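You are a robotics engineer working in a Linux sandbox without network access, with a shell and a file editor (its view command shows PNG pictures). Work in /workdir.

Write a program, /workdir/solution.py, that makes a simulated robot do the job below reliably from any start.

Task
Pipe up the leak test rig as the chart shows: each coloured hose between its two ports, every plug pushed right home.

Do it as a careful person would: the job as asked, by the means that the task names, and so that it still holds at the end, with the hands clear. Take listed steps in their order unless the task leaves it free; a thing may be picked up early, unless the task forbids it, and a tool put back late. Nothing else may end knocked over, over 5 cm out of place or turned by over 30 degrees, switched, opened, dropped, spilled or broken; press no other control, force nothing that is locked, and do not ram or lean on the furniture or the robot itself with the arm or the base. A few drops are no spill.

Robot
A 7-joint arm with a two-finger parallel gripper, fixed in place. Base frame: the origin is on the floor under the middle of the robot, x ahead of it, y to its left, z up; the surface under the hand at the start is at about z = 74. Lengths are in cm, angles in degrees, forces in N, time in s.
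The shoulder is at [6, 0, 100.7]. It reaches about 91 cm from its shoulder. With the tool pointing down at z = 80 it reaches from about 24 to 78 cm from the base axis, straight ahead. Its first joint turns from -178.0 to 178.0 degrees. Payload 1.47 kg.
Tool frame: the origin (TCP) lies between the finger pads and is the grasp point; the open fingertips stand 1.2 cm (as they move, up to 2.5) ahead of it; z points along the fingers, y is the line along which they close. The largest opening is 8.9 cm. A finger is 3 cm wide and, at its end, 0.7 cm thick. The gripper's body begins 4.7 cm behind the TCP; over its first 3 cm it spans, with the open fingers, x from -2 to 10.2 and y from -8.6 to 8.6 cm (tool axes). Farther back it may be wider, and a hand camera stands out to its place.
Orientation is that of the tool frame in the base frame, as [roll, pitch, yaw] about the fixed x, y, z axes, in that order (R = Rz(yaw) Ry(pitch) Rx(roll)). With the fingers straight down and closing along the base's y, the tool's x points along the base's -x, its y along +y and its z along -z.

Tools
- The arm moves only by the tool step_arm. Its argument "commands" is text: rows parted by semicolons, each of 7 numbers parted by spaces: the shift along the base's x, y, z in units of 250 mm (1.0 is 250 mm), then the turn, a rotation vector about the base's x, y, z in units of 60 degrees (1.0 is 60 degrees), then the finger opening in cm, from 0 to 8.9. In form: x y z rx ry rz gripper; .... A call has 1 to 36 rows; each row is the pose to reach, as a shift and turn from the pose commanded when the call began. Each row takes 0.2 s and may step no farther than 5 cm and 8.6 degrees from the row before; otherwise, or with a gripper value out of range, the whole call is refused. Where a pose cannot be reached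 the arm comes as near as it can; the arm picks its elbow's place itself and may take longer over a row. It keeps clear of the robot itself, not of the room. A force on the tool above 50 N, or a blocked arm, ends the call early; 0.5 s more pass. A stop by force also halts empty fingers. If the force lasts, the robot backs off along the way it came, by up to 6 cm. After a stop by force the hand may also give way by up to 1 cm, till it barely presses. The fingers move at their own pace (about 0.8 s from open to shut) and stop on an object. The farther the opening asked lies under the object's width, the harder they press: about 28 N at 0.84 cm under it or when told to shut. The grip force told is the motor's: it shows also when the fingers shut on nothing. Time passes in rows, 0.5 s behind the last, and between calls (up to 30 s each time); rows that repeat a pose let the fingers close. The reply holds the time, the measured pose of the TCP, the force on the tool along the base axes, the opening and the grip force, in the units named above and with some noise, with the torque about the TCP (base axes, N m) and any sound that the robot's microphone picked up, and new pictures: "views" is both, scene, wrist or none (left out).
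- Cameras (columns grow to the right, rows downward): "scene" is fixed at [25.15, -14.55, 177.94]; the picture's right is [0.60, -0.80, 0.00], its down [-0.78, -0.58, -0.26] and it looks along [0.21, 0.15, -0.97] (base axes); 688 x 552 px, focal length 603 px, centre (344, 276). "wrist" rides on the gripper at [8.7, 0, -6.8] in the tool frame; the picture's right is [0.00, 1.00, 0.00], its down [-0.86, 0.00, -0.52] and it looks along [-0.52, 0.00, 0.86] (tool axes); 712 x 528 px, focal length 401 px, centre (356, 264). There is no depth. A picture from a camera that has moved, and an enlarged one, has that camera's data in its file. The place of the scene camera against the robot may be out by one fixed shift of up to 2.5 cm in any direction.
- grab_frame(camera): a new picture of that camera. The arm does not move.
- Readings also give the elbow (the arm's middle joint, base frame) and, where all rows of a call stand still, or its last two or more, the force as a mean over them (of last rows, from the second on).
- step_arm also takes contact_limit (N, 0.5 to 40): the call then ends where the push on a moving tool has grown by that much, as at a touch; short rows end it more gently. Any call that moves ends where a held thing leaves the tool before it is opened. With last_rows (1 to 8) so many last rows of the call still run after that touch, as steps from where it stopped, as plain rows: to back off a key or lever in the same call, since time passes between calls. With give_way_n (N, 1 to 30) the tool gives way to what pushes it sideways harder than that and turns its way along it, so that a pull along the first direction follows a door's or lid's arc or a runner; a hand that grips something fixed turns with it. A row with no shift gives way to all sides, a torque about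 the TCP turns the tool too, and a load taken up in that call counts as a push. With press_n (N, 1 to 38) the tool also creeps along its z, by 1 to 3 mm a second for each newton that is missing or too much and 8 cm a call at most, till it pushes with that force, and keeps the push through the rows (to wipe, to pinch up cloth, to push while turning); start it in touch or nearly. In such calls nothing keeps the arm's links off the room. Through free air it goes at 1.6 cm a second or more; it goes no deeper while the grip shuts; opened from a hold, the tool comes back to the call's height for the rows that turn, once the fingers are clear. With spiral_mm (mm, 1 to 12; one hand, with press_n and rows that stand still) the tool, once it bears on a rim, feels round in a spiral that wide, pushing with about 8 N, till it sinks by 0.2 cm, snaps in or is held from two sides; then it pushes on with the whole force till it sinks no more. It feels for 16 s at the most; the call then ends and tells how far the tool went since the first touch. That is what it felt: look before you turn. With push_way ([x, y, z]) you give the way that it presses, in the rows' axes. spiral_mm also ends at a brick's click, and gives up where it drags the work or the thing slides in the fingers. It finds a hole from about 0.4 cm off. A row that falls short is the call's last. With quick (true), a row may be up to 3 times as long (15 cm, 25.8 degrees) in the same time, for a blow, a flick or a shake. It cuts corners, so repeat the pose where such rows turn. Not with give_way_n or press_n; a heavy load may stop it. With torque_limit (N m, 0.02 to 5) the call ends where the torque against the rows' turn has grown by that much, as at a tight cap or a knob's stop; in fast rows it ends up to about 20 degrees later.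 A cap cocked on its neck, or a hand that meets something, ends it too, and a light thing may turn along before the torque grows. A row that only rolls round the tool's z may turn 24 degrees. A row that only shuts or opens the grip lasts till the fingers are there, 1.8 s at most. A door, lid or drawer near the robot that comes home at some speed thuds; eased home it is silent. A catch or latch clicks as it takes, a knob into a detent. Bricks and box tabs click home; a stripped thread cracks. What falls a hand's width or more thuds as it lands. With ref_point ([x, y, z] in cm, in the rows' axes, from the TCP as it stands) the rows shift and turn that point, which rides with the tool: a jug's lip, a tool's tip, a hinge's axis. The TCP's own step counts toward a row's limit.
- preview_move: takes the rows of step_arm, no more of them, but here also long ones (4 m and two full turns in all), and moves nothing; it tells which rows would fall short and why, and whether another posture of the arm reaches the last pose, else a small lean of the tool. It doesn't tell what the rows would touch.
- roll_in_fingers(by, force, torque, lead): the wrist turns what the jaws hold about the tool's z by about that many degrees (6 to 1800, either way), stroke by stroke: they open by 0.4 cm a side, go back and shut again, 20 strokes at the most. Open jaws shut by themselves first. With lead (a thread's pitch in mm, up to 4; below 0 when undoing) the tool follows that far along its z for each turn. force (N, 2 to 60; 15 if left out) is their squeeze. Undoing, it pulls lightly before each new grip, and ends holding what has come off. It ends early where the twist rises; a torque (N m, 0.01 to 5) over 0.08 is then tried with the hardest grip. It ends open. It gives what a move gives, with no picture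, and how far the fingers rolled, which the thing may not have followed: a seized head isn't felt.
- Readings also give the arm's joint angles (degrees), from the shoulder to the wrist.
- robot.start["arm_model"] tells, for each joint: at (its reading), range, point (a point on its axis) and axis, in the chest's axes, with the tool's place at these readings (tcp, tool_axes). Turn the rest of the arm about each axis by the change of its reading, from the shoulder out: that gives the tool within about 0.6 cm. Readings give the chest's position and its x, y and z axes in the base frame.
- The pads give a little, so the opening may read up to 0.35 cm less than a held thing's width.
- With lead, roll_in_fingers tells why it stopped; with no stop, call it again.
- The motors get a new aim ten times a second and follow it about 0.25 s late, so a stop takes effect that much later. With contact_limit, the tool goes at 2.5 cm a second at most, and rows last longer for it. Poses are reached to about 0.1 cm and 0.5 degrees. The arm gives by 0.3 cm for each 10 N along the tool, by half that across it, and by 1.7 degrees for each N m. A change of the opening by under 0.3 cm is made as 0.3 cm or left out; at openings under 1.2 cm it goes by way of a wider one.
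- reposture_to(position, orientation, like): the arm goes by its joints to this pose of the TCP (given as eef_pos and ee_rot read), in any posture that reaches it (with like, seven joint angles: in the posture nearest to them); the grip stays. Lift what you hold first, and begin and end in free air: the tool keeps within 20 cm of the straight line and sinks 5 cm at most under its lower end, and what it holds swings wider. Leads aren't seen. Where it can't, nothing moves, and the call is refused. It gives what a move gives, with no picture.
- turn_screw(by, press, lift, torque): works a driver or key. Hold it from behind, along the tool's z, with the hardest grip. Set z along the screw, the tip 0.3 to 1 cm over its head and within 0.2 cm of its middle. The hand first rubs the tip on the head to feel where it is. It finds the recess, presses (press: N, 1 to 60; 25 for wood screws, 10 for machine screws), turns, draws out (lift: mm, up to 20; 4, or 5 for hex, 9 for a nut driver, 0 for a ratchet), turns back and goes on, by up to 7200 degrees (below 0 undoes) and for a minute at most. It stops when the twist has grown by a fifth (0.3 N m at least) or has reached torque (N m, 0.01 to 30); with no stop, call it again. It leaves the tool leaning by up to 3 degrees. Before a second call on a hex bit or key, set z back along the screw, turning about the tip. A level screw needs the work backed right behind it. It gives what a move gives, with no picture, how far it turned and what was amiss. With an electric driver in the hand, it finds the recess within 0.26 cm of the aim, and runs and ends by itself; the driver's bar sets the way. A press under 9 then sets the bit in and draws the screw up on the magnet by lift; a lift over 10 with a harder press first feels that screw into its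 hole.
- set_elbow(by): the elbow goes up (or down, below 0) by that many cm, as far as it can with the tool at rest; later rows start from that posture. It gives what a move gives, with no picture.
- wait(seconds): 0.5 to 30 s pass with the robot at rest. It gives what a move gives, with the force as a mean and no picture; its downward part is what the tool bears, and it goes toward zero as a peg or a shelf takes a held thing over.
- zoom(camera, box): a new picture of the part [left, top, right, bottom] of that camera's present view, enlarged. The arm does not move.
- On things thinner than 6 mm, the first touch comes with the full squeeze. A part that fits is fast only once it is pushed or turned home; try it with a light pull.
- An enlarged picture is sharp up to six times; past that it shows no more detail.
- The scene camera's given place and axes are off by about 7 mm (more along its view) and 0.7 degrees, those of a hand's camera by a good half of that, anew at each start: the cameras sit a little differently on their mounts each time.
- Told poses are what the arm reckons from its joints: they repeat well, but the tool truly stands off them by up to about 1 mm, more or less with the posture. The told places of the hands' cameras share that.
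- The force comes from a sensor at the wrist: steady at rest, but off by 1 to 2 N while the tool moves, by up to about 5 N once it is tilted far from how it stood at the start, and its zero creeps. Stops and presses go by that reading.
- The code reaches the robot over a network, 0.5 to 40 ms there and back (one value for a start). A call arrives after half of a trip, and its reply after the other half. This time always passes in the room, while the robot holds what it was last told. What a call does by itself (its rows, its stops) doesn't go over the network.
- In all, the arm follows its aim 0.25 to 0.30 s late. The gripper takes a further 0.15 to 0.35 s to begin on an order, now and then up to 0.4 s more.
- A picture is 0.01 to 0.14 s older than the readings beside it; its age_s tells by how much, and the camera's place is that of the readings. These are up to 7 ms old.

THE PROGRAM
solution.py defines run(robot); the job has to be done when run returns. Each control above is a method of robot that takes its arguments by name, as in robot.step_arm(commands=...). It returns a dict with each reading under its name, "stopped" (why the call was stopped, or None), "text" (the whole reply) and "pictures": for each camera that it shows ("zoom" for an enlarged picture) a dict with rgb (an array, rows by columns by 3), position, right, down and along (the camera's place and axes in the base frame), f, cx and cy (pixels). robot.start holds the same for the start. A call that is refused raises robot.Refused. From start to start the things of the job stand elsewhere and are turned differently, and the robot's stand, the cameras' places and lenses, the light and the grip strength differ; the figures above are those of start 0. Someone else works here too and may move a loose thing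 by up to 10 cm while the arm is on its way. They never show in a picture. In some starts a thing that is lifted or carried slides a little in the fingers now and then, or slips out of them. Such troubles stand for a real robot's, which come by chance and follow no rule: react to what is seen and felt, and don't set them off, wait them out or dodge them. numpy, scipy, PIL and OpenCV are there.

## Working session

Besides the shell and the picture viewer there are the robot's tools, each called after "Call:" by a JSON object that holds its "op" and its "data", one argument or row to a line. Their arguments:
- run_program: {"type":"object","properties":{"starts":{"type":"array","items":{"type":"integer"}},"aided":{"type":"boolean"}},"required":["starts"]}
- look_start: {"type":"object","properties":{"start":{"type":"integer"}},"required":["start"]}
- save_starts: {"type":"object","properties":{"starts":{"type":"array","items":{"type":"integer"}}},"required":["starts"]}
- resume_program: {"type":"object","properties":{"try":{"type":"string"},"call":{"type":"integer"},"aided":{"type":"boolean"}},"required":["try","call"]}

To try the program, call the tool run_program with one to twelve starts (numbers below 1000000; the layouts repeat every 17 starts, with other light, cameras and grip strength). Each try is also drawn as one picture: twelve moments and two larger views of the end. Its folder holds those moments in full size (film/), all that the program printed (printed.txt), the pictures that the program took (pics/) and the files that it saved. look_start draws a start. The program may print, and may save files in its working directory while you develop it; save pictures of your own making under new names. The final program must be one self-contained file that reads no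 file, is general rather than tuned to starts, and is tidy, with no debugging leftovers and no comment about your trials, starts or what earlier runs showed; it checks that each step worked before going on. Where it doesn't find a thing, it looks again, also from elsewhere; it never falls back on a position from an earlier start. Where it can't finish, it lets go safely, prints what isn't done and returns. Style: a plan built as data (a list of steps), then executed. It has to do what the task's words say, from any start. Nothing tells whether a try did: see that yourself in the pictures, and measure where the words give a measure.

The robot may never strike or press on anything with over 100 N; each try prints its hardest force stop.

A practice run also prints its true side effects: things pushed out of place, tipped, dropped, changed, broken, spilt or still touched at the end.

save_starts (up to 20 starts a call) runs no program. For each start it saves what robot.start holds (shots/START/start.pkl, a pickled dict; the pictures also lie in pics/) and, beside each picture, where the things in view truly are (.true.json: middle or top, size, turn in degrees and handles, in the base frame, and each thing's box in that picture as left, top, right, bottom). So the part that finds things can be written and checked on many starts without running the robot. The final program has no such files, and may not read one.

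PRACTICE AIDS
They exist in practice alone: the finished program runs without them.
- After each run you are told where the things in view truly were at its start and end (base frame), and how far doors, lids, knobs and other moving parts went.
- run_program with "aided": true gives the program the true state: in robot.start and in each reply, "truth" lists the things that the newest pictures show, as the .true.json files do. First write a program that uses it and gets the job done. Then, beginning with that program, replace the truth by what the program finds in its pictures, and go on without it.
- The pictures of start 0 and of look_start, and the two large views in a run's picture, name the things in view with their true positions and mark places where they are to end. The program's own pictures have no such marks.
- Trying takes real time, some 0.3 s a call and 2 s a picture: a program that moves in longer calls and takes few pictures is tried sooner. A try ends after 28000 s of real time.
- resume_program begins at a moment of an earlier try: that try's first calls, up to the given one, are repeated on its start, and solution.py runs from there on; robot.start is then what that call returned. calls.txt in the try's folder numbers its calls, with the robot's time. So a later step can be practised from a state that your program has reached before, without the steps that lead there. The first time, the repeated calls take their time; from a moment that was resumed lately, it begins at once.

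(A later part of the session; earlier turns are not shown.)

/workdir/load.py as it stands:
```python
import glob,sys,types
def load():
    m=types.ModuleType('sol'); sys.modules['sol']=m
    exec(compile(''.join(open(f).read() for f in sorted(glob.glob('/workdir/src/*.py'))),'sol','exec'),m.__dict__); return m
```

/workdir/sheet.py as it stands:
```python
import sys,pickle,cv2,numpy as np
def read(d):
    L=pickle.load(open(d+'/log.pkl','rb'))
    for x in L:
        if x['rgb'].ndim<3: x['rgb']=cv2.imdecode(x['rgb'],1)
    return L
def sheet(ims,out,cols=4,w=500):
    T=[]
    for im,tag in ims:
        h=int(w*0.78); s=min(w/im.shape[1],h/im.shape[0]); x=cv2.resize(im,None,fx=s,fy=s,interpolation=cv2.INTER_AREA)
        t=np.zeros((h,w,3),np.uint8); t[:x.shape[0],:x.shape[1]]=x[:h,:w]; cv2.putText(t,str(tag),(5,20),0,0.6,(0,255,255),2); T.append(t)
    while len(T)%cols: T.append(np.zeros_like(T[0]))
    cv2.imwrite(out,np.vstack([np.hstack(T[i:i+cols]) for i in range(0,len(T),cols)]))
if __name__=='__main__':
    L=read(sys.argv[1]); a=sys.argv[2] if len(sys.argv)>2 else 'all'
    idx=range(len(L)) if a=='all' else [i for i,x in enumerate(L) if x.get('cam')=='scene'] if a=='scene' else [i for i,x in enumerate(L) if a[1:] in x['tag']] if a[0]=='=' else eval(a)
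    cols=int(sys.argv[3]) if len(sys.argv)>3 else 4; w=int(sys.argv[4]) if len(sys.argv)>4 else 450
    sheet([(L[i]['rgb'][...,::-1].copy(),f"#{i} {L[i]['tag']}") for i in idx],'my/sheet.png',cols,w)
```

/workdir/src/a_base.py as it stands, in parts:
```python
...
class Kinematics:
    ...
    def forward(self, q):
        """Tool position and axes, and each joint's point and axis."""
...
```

```bash
cd /workdir; grep -B44 -A4 'rock_home the plug did not snap' runs/019_start11/trace.txt | cut -c1-130; grep -B28 'rock_home the plug did not snap' runs/019_start13/trace.txt | cut -c1-130 | head -3;  grep -A16 '^> enter' runs/019_start13/trace.txt | grep -B12 -A3 'sunk 0.61' | cut -c1-130
```

```text
   534 pic#94 zoom wrist
< measure_hold held [-0.66 -0.01 2.79] ang32.1 y-0.017 s3.23 err[-0.01 0.08 -0.06] yaw54 tilt1/0 prior err[-0.02 0.07 -0.12] yaw11
   535 step_a 6  684.7 [49.28, 36.41, 83.27] [179, 32, -46] F [-0.4, -2.1, -0.2] op 1.48 q [34, 35, -6, 94, 37, 68, 55]  
> enter 
   536 step_a 1  685.5 [49.26, 36.41, 82.98] [179, 32, -46] F [-0.1, -2.2, 0.1] op 1.48 q [34, 35, -6, 94, 37, 68, 54]  
   537 step_a 1  686.2 [49.3, 36.39, 82.69] [179, 32, -46] F [-0.1, -2.5, 0.0] op 1.48 q [34, 35, -6, 94, 37, 67, 54]  
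   538 step_a 1  687.0 [49.29, 36.37, 82.55] [179, 32, -46] F [-1.1, -3.3, 2.8] op 1.48 q [34, 35, -6, 94, 37, 67, 54]  
   539 step_a 1  687.7 [49.29, 36.35, 82.45] [179, 32, -46] F [-0.1, -2.0, 4.4] op 1.48 q [34, 35, -6, 94, 37, 67, 54]  
< enter sunk 0.82 off[0.05 -0.04 0.00] n4
> rock_home -44.96967575391381 
   540 step_a 1  688.5 [49.25, 36.35, 82.12] [180, 32, -45] F [0.0, -2.1, 3.9] op 1.48 q [34, 35, -6, 95, 38, 66, 53]  
   541 step_a 1  689.2 [49.25, 36.32, 82.04] [179, 32, -45] F [-2.1, -2.9, 8.2] op 1.48 q [34, 35, -6, 95, 38, 66, 53]  
   542 step_a 1  690.0 [49.22, 36.32, 81.99] [180, 32, -45] F [-1.5, -2.5, 11.5] op 1.48 q [34, 35, -6, 95, 38, 65, 53]  
   543 step_a 1  690.7 [49.23, 36.31, 81.92] [180, 32, -45] F [-2.2, -2.7, 15.7] op 1.48 q [34, 35, -6, 96, 38, 65, 53]  
   544 step_a 1  691.4 [49.22, 36.33, 81.92] [180, 31, -45] F [-3.0, -3.3, 18.1] op 1.48 q [34, 35, -6, 95, 38, 65, 53]  
   545 step_a 1  692.2 [49.22, 36.33, 81.91] [180, 31, -45] F [-2.6, -4.0, 19.6] op 1.48 q [34, 35, -6, 95, 38, 65, 53]  
   546 step_a 1  692.9 [49.22, 36.32, 81.91] [180, 31, -45] F [-2.1, -2.5, 18.9] op 1.48 q [34, 35, -6, 96, 38, 65, 53]  
   547 step_a 1  693.7 [49.21, 36.42, 81.94] [179, 30, -45] F [-2.2, -2.0, 19.1] op 1.48 q [35, 35, -6, 96, 37, 65, 54]  
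   548 step_a 1  694.4 [49.26, 36.45, 81.92] [178, 30, -46] F [-1.7, -1.5, 18.7] op 1.48 q [35, 36, -7, 94, 36, 66, 55]  
   549 step_a 1  695.2 [49.42, 36.33, 81.9] [178, 34, -46] F [-3.6, -3.5, 23.2] op 1.48 q [33, 37, -6, 92, 38, 69, 53]  
   550 step_a 1  696.0 [49.34, 36.18, 81.87] [-180, 35, -45] F [-1.1, -0.3, 18.6] op 1.48 q [32, 36, -5, 94, 40, 67, 51]  
   551 step_a 1  696.8 [49.22, 36.15, 81.88] [-178, 34, -44] F [-0.5, -1.3, 18.9] op 1.48 q [32, 35, -5, 97, 40, 64, 50]  
   552 step_a 1  697.5 [49.08, 36.23, 81.91] [-177, 30, -43] F [-1.4, -1.8, 18.5] op 1.48 q [34, 33, -6, 100, 39, 61, 50]  
   553 step_a 1  698.3 [49.06, 36.37, 81.96] [-178, 28, -44] F [-1.0, -1.3, 18.8] op 1.48 q [36, 32, -7, 99, 36, 60, 54]  
   554 step_a 1  699.0 [49.11, 36.48, 81.98] [180, 27, -45] F [-0.5, -1.8, 18.7] op 1.48 q [37, 34, -7, 97, 34, 62, 56]  
   555 step_a 1  699.8 [49.22, 36.58, 81.97] [177, 27, -46] F [0.0, -2.8, 19.8] op 1.48 q [37, 35, -7, 94, 33, 65, 58]  
   556 step_a 1  700.5 [49.31, 36.55, 81.92] [176, 28, -47] F [-0.9, -4.5, 19.6] op 1.48 q [36, 37, -7, 92, 34, 67, 58]  
   557 step_a 1  701.3 [49.46, 36.47, 81.88] [174, 32, -48] F [-2.7, -5.4, 22.7] op 1.48 q [34, 39, -6, 90, 35, 71, 57]  
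   558 step_a 1  702.0 [49.57, 36.33, 81.88] [175, 35, -48] F [-2.4, -4.2, 22.0] op 1.48 q [32, 39, -5, 89, 37, 72, 55]  
   559 step_a 1  702.8 [49.57, 36.22, 81.84] [176, 37, -47] F [-2.4, -4.3, 21.6] op 1.48 q [31, 39, -5, 90, 39, 72, 53]  
   560 step_a 1  703.5 [49.56, 36.08, 81.81] [179, 38, -46] F [0.0, -1.7, 18.7] op 1.48 q [30, 38, -4, 92, 41, 70, 50]  
   561 step_a 1  704.4 [49.42, 36.01, 81.85] [-178, 38, -44] F [-0.9, -1.2, 20.5] op 1.48 q [30, 37, -4, 95, 42, 68, 48]  
   562 step_a 1  705.2 [49.29, 35.97, 81.9] [-176, 36, -42] F [-1.0, -0.7, 20.1] op 1.48 q [30, 35, -4, 98, 42, 64, 46]  
   563 step_a 1  705.9 [49.12, 36.02, 81.95] [-175, 34, -42] F [-1.0, -1.2, 20.6] op 1.48 q [32, 33, -4, 100, 42, 61, 47]  
   564 step_a 1  706.7 [49.0, 36.09, 82.02] [-174, 30, -42] F [-0.2, -0.9, 19.7] op 1.48 q [34, 31, -5, 102, 40, 58, 48]  
   565 step_a 1  707.4 [48.93, 36.25, 82.05] [-175, 27, -43] F [-1.6, -3.2, 21.8] op 1.48 q [36, 31, -6, 102, 37, 57, 51]  
   566 step_a 1  708.3 [48.88, 36.37, 82.11] [-176, 26, -43] F [0.3, -1.9, 20.4] op 1.48 q [37, 31, -6, 102, 35, 56, 53]  
   567 step_a 1  709.0 [48.96, 36.54, 82.13] [-179, 24, -44] F [0.4, -2.5, 20.9] op 1.48 q [39, 31, -7, 100, 32, 58, 57]  
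   568 step_a 1  709.8 [49.04, 36.64, 82.12] [179, 23, -46] F [2.0, -3.1, 19.9] op 1.48 q [39, 33, -8, 97, 31, 61, 60]  
   569 step_a 1  710.6 [49.15, 36.69, 82.07] [177, 24, -47] F [1.9, -4.3, 21.4] op 1.48 q [39, 34, -8, 95, 30, 64, 61]  
   570 step_a 1  711.4 [49.28, 36.71, 81.98] [174, 26, -47] F [-0.1, -6.5, 23.1] op 1.48 q [37, 37, -7, 91, 31, 67, 61]  
   571 step_a 1  712.2 [49.34, 36.68, 81.95] [173, 27, -48] F [-0.6, -6.6, 22.5] op 1.48 q [36, 38, -7, 90, 32, 69, 61]  
   572 step_a 1  713.0 [49.51, 36.57, 81.91] [172, 31, -49] F [-1.9, -6.6, 24.6] op 1.52 q [34, 40, -6, 87, 33, 72, 60]  
   573 step_a 1  713.7 [49.65, 36.46, 81.9] [172, 34, -49] F [-1.6, -5.8, 23.9] op 1.48 q [32, 41, -5, 86, 35, 75, 59]  
! rock_home the plug did not snap in
   574 step_a 1  714.5 [49.64, 36.45, 81.92] [172, 34, -50] F [2.4, -1.0, 14.9] op 1.48 q [32, 41, -5, 86, 35, 74, 59]  
   575 step_a 1  715.2 [49.67, 36.48, 81.93] [171, 34, -50] F [0.4, -2.1, 8.9] op 1.48 q [32, 41, -5, 85, 35, 75, 59]  
   576 step_a 1  716.0 [49.67, 36.5, 81.95] [171, 34, -50] F [1.8, -0.9, 0.7] op 1.48 q [32, 42, -5, 85, 35, 76, 60]  
! push_home the plug did not snap in
   488 step_a 1  647.1 [52.88, 39.87, 82.94] [-174, 32, -42] F [0.2, 1.0, 18.7] op 1.48 q [23, 40, 10, 87, 30, 61, 57]  
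   489 step_a 1  647.9 [52.78, 39.91, 83.02] [-173, 30, -42] F [0.4, 1.1, 20.2] op 1.48 q [24, 39, 9, 88, 30, 59, 57]  
   490 step_a 1  648.7 [52.93, 39.93, 82.95] [-176, 32, -43] F [0.9, 0.6, 19.8] op 1.48 q [24, 41, 9, 85, 29, 63, 59]  
> enter 
   471 step_a 1  632.7 [52.72, 39.73, 83.45] [-180, 32, -45] F [-0.9, -0.6, 2.7] op 1.48 q [24, 43, 8, 81, 28, 67, 62]  
   472 step_a 1  633.5 [52.77, 39.8, 83.41] [-180, 32, -45] F [-1.5, -1.0, 5.9] op 1.48 q [24, 43, 8, 81, 28, 67, 62]  
   473 step_a 1  634.3 [52.68, 39.73, 83.42] [180, 32, -45] F [-0.9, -0.4, 2.5] op 1.48 q [24, 43, 8, 81, 28, 67, 62]  
   474 step_a 2  635.3 [53.07, 39.74, 83.47] [180, 32, -45] F [-0.6, -0.2, 0.0] op 1.48 q [24, 43, 8, 80, 27, 68, 63]  
   475 step_a 1  636.1 [53.16, 39.77, 83.38] [-180, 32, -45] F [0.2, 0.6, 2.4] op 1.48 q [24, 43, 8, 80, 27, 68, 62]  
   476 step_a 1  637.0 [53.23, 39.85, 83.23] [-180, 32, -45] F [1.0, 1.2, 4.3] op 1.48 q [24, 44, 8, 80, 28, 67, 62]  
   477 step_a 1  637.8 [53.11, 39.78, 83.46] [179, 32, -45] F [-0.5, -0.3, 1.2] op 1.48 q [24, 44, 8, 79, 27, 69, 63]  
   478 step_a 2  638.8 [52.85, 40.0, 83.56] [-180, 32, -45] F [-0.7, -0.2, -0.1] op 1.48 q [24, 43, 8, 81, 28, 67, 62]  
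   479 step_a 1  639.6 [52.94, 40.02, 83.39] [-179, 32, -45] F [-0.2, 0.1, 1.6] op 1.48 q [24, 43, 8, 81, 28, 67, 62]  
   480 step_a 1  640.4 [52.98, 40.13, 83.18] [-179, 32, -45] F [1.1, 0.6, 3.7] op 1.48 q [24, 43, 8, 81, 28, 66, 62]  
   481 step_a 1  641.2 [53.03, 40.1, 82.99] [-179, 32, -45] F [-0.1, -0.2, 5.1] op 1.48 q [24, 44, 8, 81, 28, 66, 62]  
< enter sunk 0.61 off[-0.04 0.47 0.00] n11
> rock_home -45.00102611529505 
   482 step_a 1  642.0 [52.82, 39.92, 82.95] [-173, 32, -41] F [0.0, 0.5, 9.3] op 1.48 q [23, 40, 10, 88, 30, 60, 56]  
   483 step_a 1  642.8 [52.84, 39.92, 82.94] [-174, 32, -42] F [-0.1, 2.2, 12.0] op 1.48 q [23, 40, 10, 87, 30, 61, 57]  
```

```bash
cd /workdir; python sheet.py runs/019_start11 "[93,94,95]" 3 640; cp my/sheet.png my/a.png; python - <<'EOF'
import sheet
L=sheet.read('runs/019_start11')
idx=[i for i,x in enumerate(L) if x.get('cam')=='scene' and 'connect' in x['tag']]
M=sheet.read('runs/019_start13')
jdx=[i for i,x in enumerate(M) if x.get('cam')=='scene' and 'connect' in x['tag']]
import cv2,numpy as np
sheet.sheet([(L[i]['rgb'][...,::-1].copy(),f"11 #{i}") for i in idx[::2]]+[(M[i]['rgb'][...,::-1].copy(),f"13 #{i}") for i in jdx[::2]],'my/b.png',5,384)
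cv2.imwrite('my/sheet.png',np.vstack([cv2.imread('my/a.png'),cv2.imread('my/b.png')]))
EOF
```

```text
(no output)
```

View /workdir/my/sheet.png

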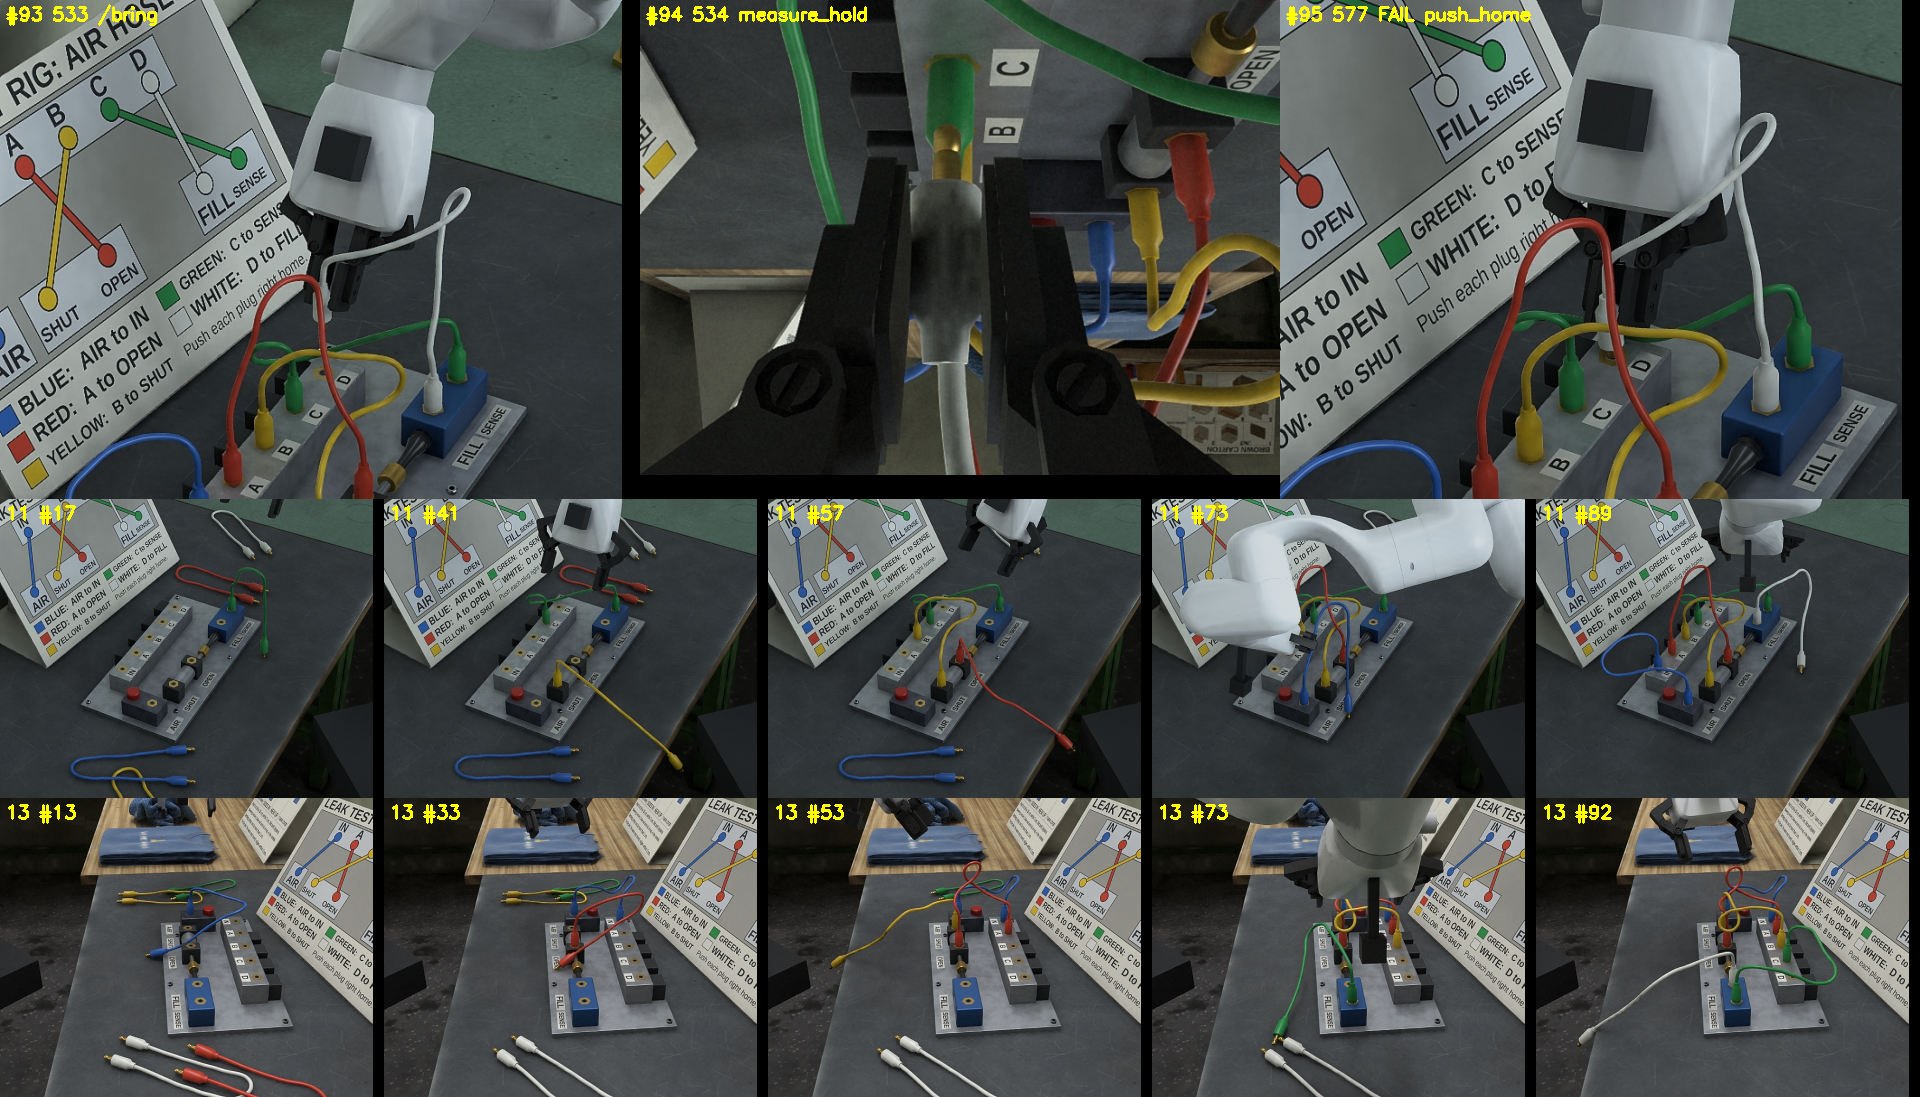

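```bash
cd /workdir; python - <<'EOF'
import pickle,numpy as np
from load import load; S=load()
k=S.Kinematics(pickle.load(open('shots/13/start.pkl','rb')))
print(k.limits.tolist()); print(k.points.round(1).tolist(),k.tcp)
for q in([-5,58,17,24,26,130,-82],[75,52,-2,22,18,137,-53],[0,40,0,25,0,60,0],[0,40,0,35,0,60,0],[0,40,0,45,0,60,0],[0,40,0,153,0,60,0],[0,40,0,145,0,60,0]):
    p,R,pts,_=k.forward(np.array(q,float)); print(q,np.linalg.norm(p-24.7*R[:,2]-k.shoulder).round(1))
EOF
grep -h 'out of reach, appr' runs/019*/trace.txt | sed -e 's/F \[.*op//' -e "s/{'out of reach, approached as far as the arm can'://" | cut -c1-220
```

```text
[[-175.0, 175.0], [-116.0, 118.0], [-175.0, 175.0], [-3.0, 181.0], [-175.0, 175.0], [-95.0, 178.0], [-175.0, 175.0]]
[[6.0, 0.0, 100.7], [6.0, 0.0, 100.7], [5.2, -6.5, 129.2], [5.8, -1.4, 130.4], [10.2, 33.4, 129.4], [10.2, 33.4, 129.4], [11.1, 40.9, 119.7]] [ 11.13  40.92 104.75]
[-5, 58, 17, 24, 26, 130, -82] 69.8
[75, 52, -2, 22, 18, 137, -53] 69.1
[0, 40, 0, 25, 0, 60, 0] 72.2
[0, 40, 0, 35, 0, 60, 0] 72.0
[0, 40, 0, 45, 0, 60, 0] 71.2
[0, 40, 0, 153, 0, 60, 0] 34.1
[0, 40, 0, 145, 0, 60, 0] 38.2
   27 step_a 36  41.9 [8.67, 48.27, 105.54] [-137, -24, 171]  1.48 q [73, 56, 15, 24, 15, 143, -86]   'row 16 (row 16: the arm is stretched; short by 0.4 cm and 7.0 degrees)'}
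   29 step_a 4  42.7 [8.5, 48.17, 105.79] [-137, -24, 171]  1.48 q [70, 56, 28, 26, 7, 142, -82]   'row 1 (row 1: the arm is stretched; short by 1.3 cm and 0.0 degrees)'}
   48 step_a 36  74.1 [12.26, 47.12, 110.9] [158, 27, 55]  1.48 q [89, 48, -11, 22, -2, 144, 18]   'row 30 (row 30: the arm is stretched; short by 0.3 cm and 3.0 degrees)'}
   160 step_a 36  208.4 [1.12, 51.86, 107.02] [-137, 2, 137]  1.48 q [82, 54, 0, 23, 32, 136, -38]   'row 20 (row 20: the arm is stretched; short by 0.4 cm and 7.0 degrees)'}
   485 step_a 36  621.2 [55.96, 11.4, 107.68] [143, 12, -23]  1.48 q [24, 53, 0, 22, -25, 137, 28]   'row 21 (row 21: the arm is stretched; short by 0.2 cm and 3.0 degrees)'}
   137 step_a 36  180.7 [58.61, 13.52, 105.68] [-147, -36, 91]  1.48 q [-5, 58, 17, 24, 26, 130, -82]   'row 14 (row 14: the arm is stretched; short by 0.3 cm and 7.0 degrees)'}
   139 step_a 4  181.7 [58.46, 13.53, 105.98] [-147, -36, 91]  1.48 q [-7, 57, 25, 26, 20, 129, -80]   'row 1 (row 1: the arm is stretched; short by 1.2 cm and 0.0 degrees)'}
   419 step_a 36  569.1 [13.7, 50.55, 107.11] [-146, 5, 137]  1.48 q [75, 52, -2, 22, 18, 137, -53]   'row 20 (row 20: the arm is stretched; short by 0.4 cm and 7.0 degrees)'}
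   27 step_a 36  42.8 [32.72, 38.86, 107.98] [-150, 26, 112]  1.49 q [56, 52, 5, 22, -6, 146, -49]   'row 25 (row 25: the arm is stretched; short by 0.5 cm and 7.0 degrees)'}
   160 step_a 30  228.1 [38.25, 46.35, 115.44] [172, 14, -44]  1.49 q [46, 42, 7, 23, 12, 120, 100]   'row 15 (row 15: the arm is stretched; short by 0.6 cm and 6.0 degrees)'}
   383 step_a 7  517.6 [44.85, 54.72, 83.03] [-176, 37, 138]  2.81 q [69, 77, -11, 23, -23, 96, -71]   'row 1 (row 1: the arm is stretched; short by 2.7 cm and 0.0 degrees)'}
   511 step_a 36  672.7 [10.34, 51.09, 105.59] [-147, -26, 172]  1.49 q [72, 57, 10, 20, 19, 138, -89]   'row 15 (row 15: the arm is stretched; short by 0.4 cm and 7.0 degrees)'}
   513 step_a 4  673.5 [10.4, 51.02, 105.81] [-147, -26, 172]  1.49 q [72, 55, 10, 22, 18, 137, -90]   'row 1 (row 1: the arm is stretched; short by 1.3 cm and 0.0 degrees)'}
   671 step_a 32  880.4 [22.78, 43.55, 105.11] [167, -44, -90] s so far': '1, the hardest at 50 N'}
   793 step_a 36  1031.9 [69.07, 8.4, 105.82] [148, -34, -40] s so far': '1, the hardest at 50 N'}
   795 step_a 4  1032.8 [68.89, 8.5, 106.33] [148, -34, -40] s so far': '1, the hardest at 50 N'}
   830 step_a 36  1093.7 [60.98, 10.2, 109.9] [171, 15, 14] s so far': '1, the hardest at 50 N'}
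   45 step_a 36  74.7 [10.03, 56.67, 105.17] [-144, -30, 148]  1.48 q [69, 58, 6, 23, 35, 126, -70]   'row 13 (row 13: the arm is stretched; short by 0.4 cm and 7.0 degrees)'}
   47 step_a 4  75.9 [9.97, 56.47, 105.76] [-144, -29, 148]  1.48 q [69, 59, 6, 20, 35, 127, -69]   'row 1 (row 1: the arm is stretched; short by 0.9 cm and 0.0 degrees)'}
   411 step_a 36  537.4 [66.74, 15.47, 104.61] [168, -42, -69]  1.48 q [31, 60, -3, 20, -40, 114, 91]   'row 10 (row 10: the arm is stretched; short by 0.3 cm and 3.0 degrees)'}
   413 step_a 4  538.3 [66.58, 15.43, 105.11] [169, -42, -70]  1.48 q [31, 60, -4, 21, -40, 114, 90]   'row 1 (row 1: the arm is stretched; short by 0.9 cm and 0.0 degrees)'}
   433 step_a 36  575.0 [62.6, 11.48, 107.13] [151, -5, -29]  1.48 q [22, 52, 1, 24, -26, 122, 42]   'row 17 (row 17: the arm is stretched; short by 0.4 cm and 6.0 degrees)'}
   539 step_a 36  712.5 [57.19, 16.77, 106.11] [-142, -17, 79]  1.52 q [5, 56, 0, 21, 32, 133, -64]   'row 16 (row 16: the arm is stretched; short by 0.5 cm and 7.0 degrees)'}
   541 step_a 4  713.3 [57.17, 16.65, 106.32] [-142, -17, 79]  1.52 q [4, 56, 0, 22, 32, 133, -64]   'row 1 (row 1: the arm is stretched; short by 1.3 cm and 0.0 degrees)'}
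```

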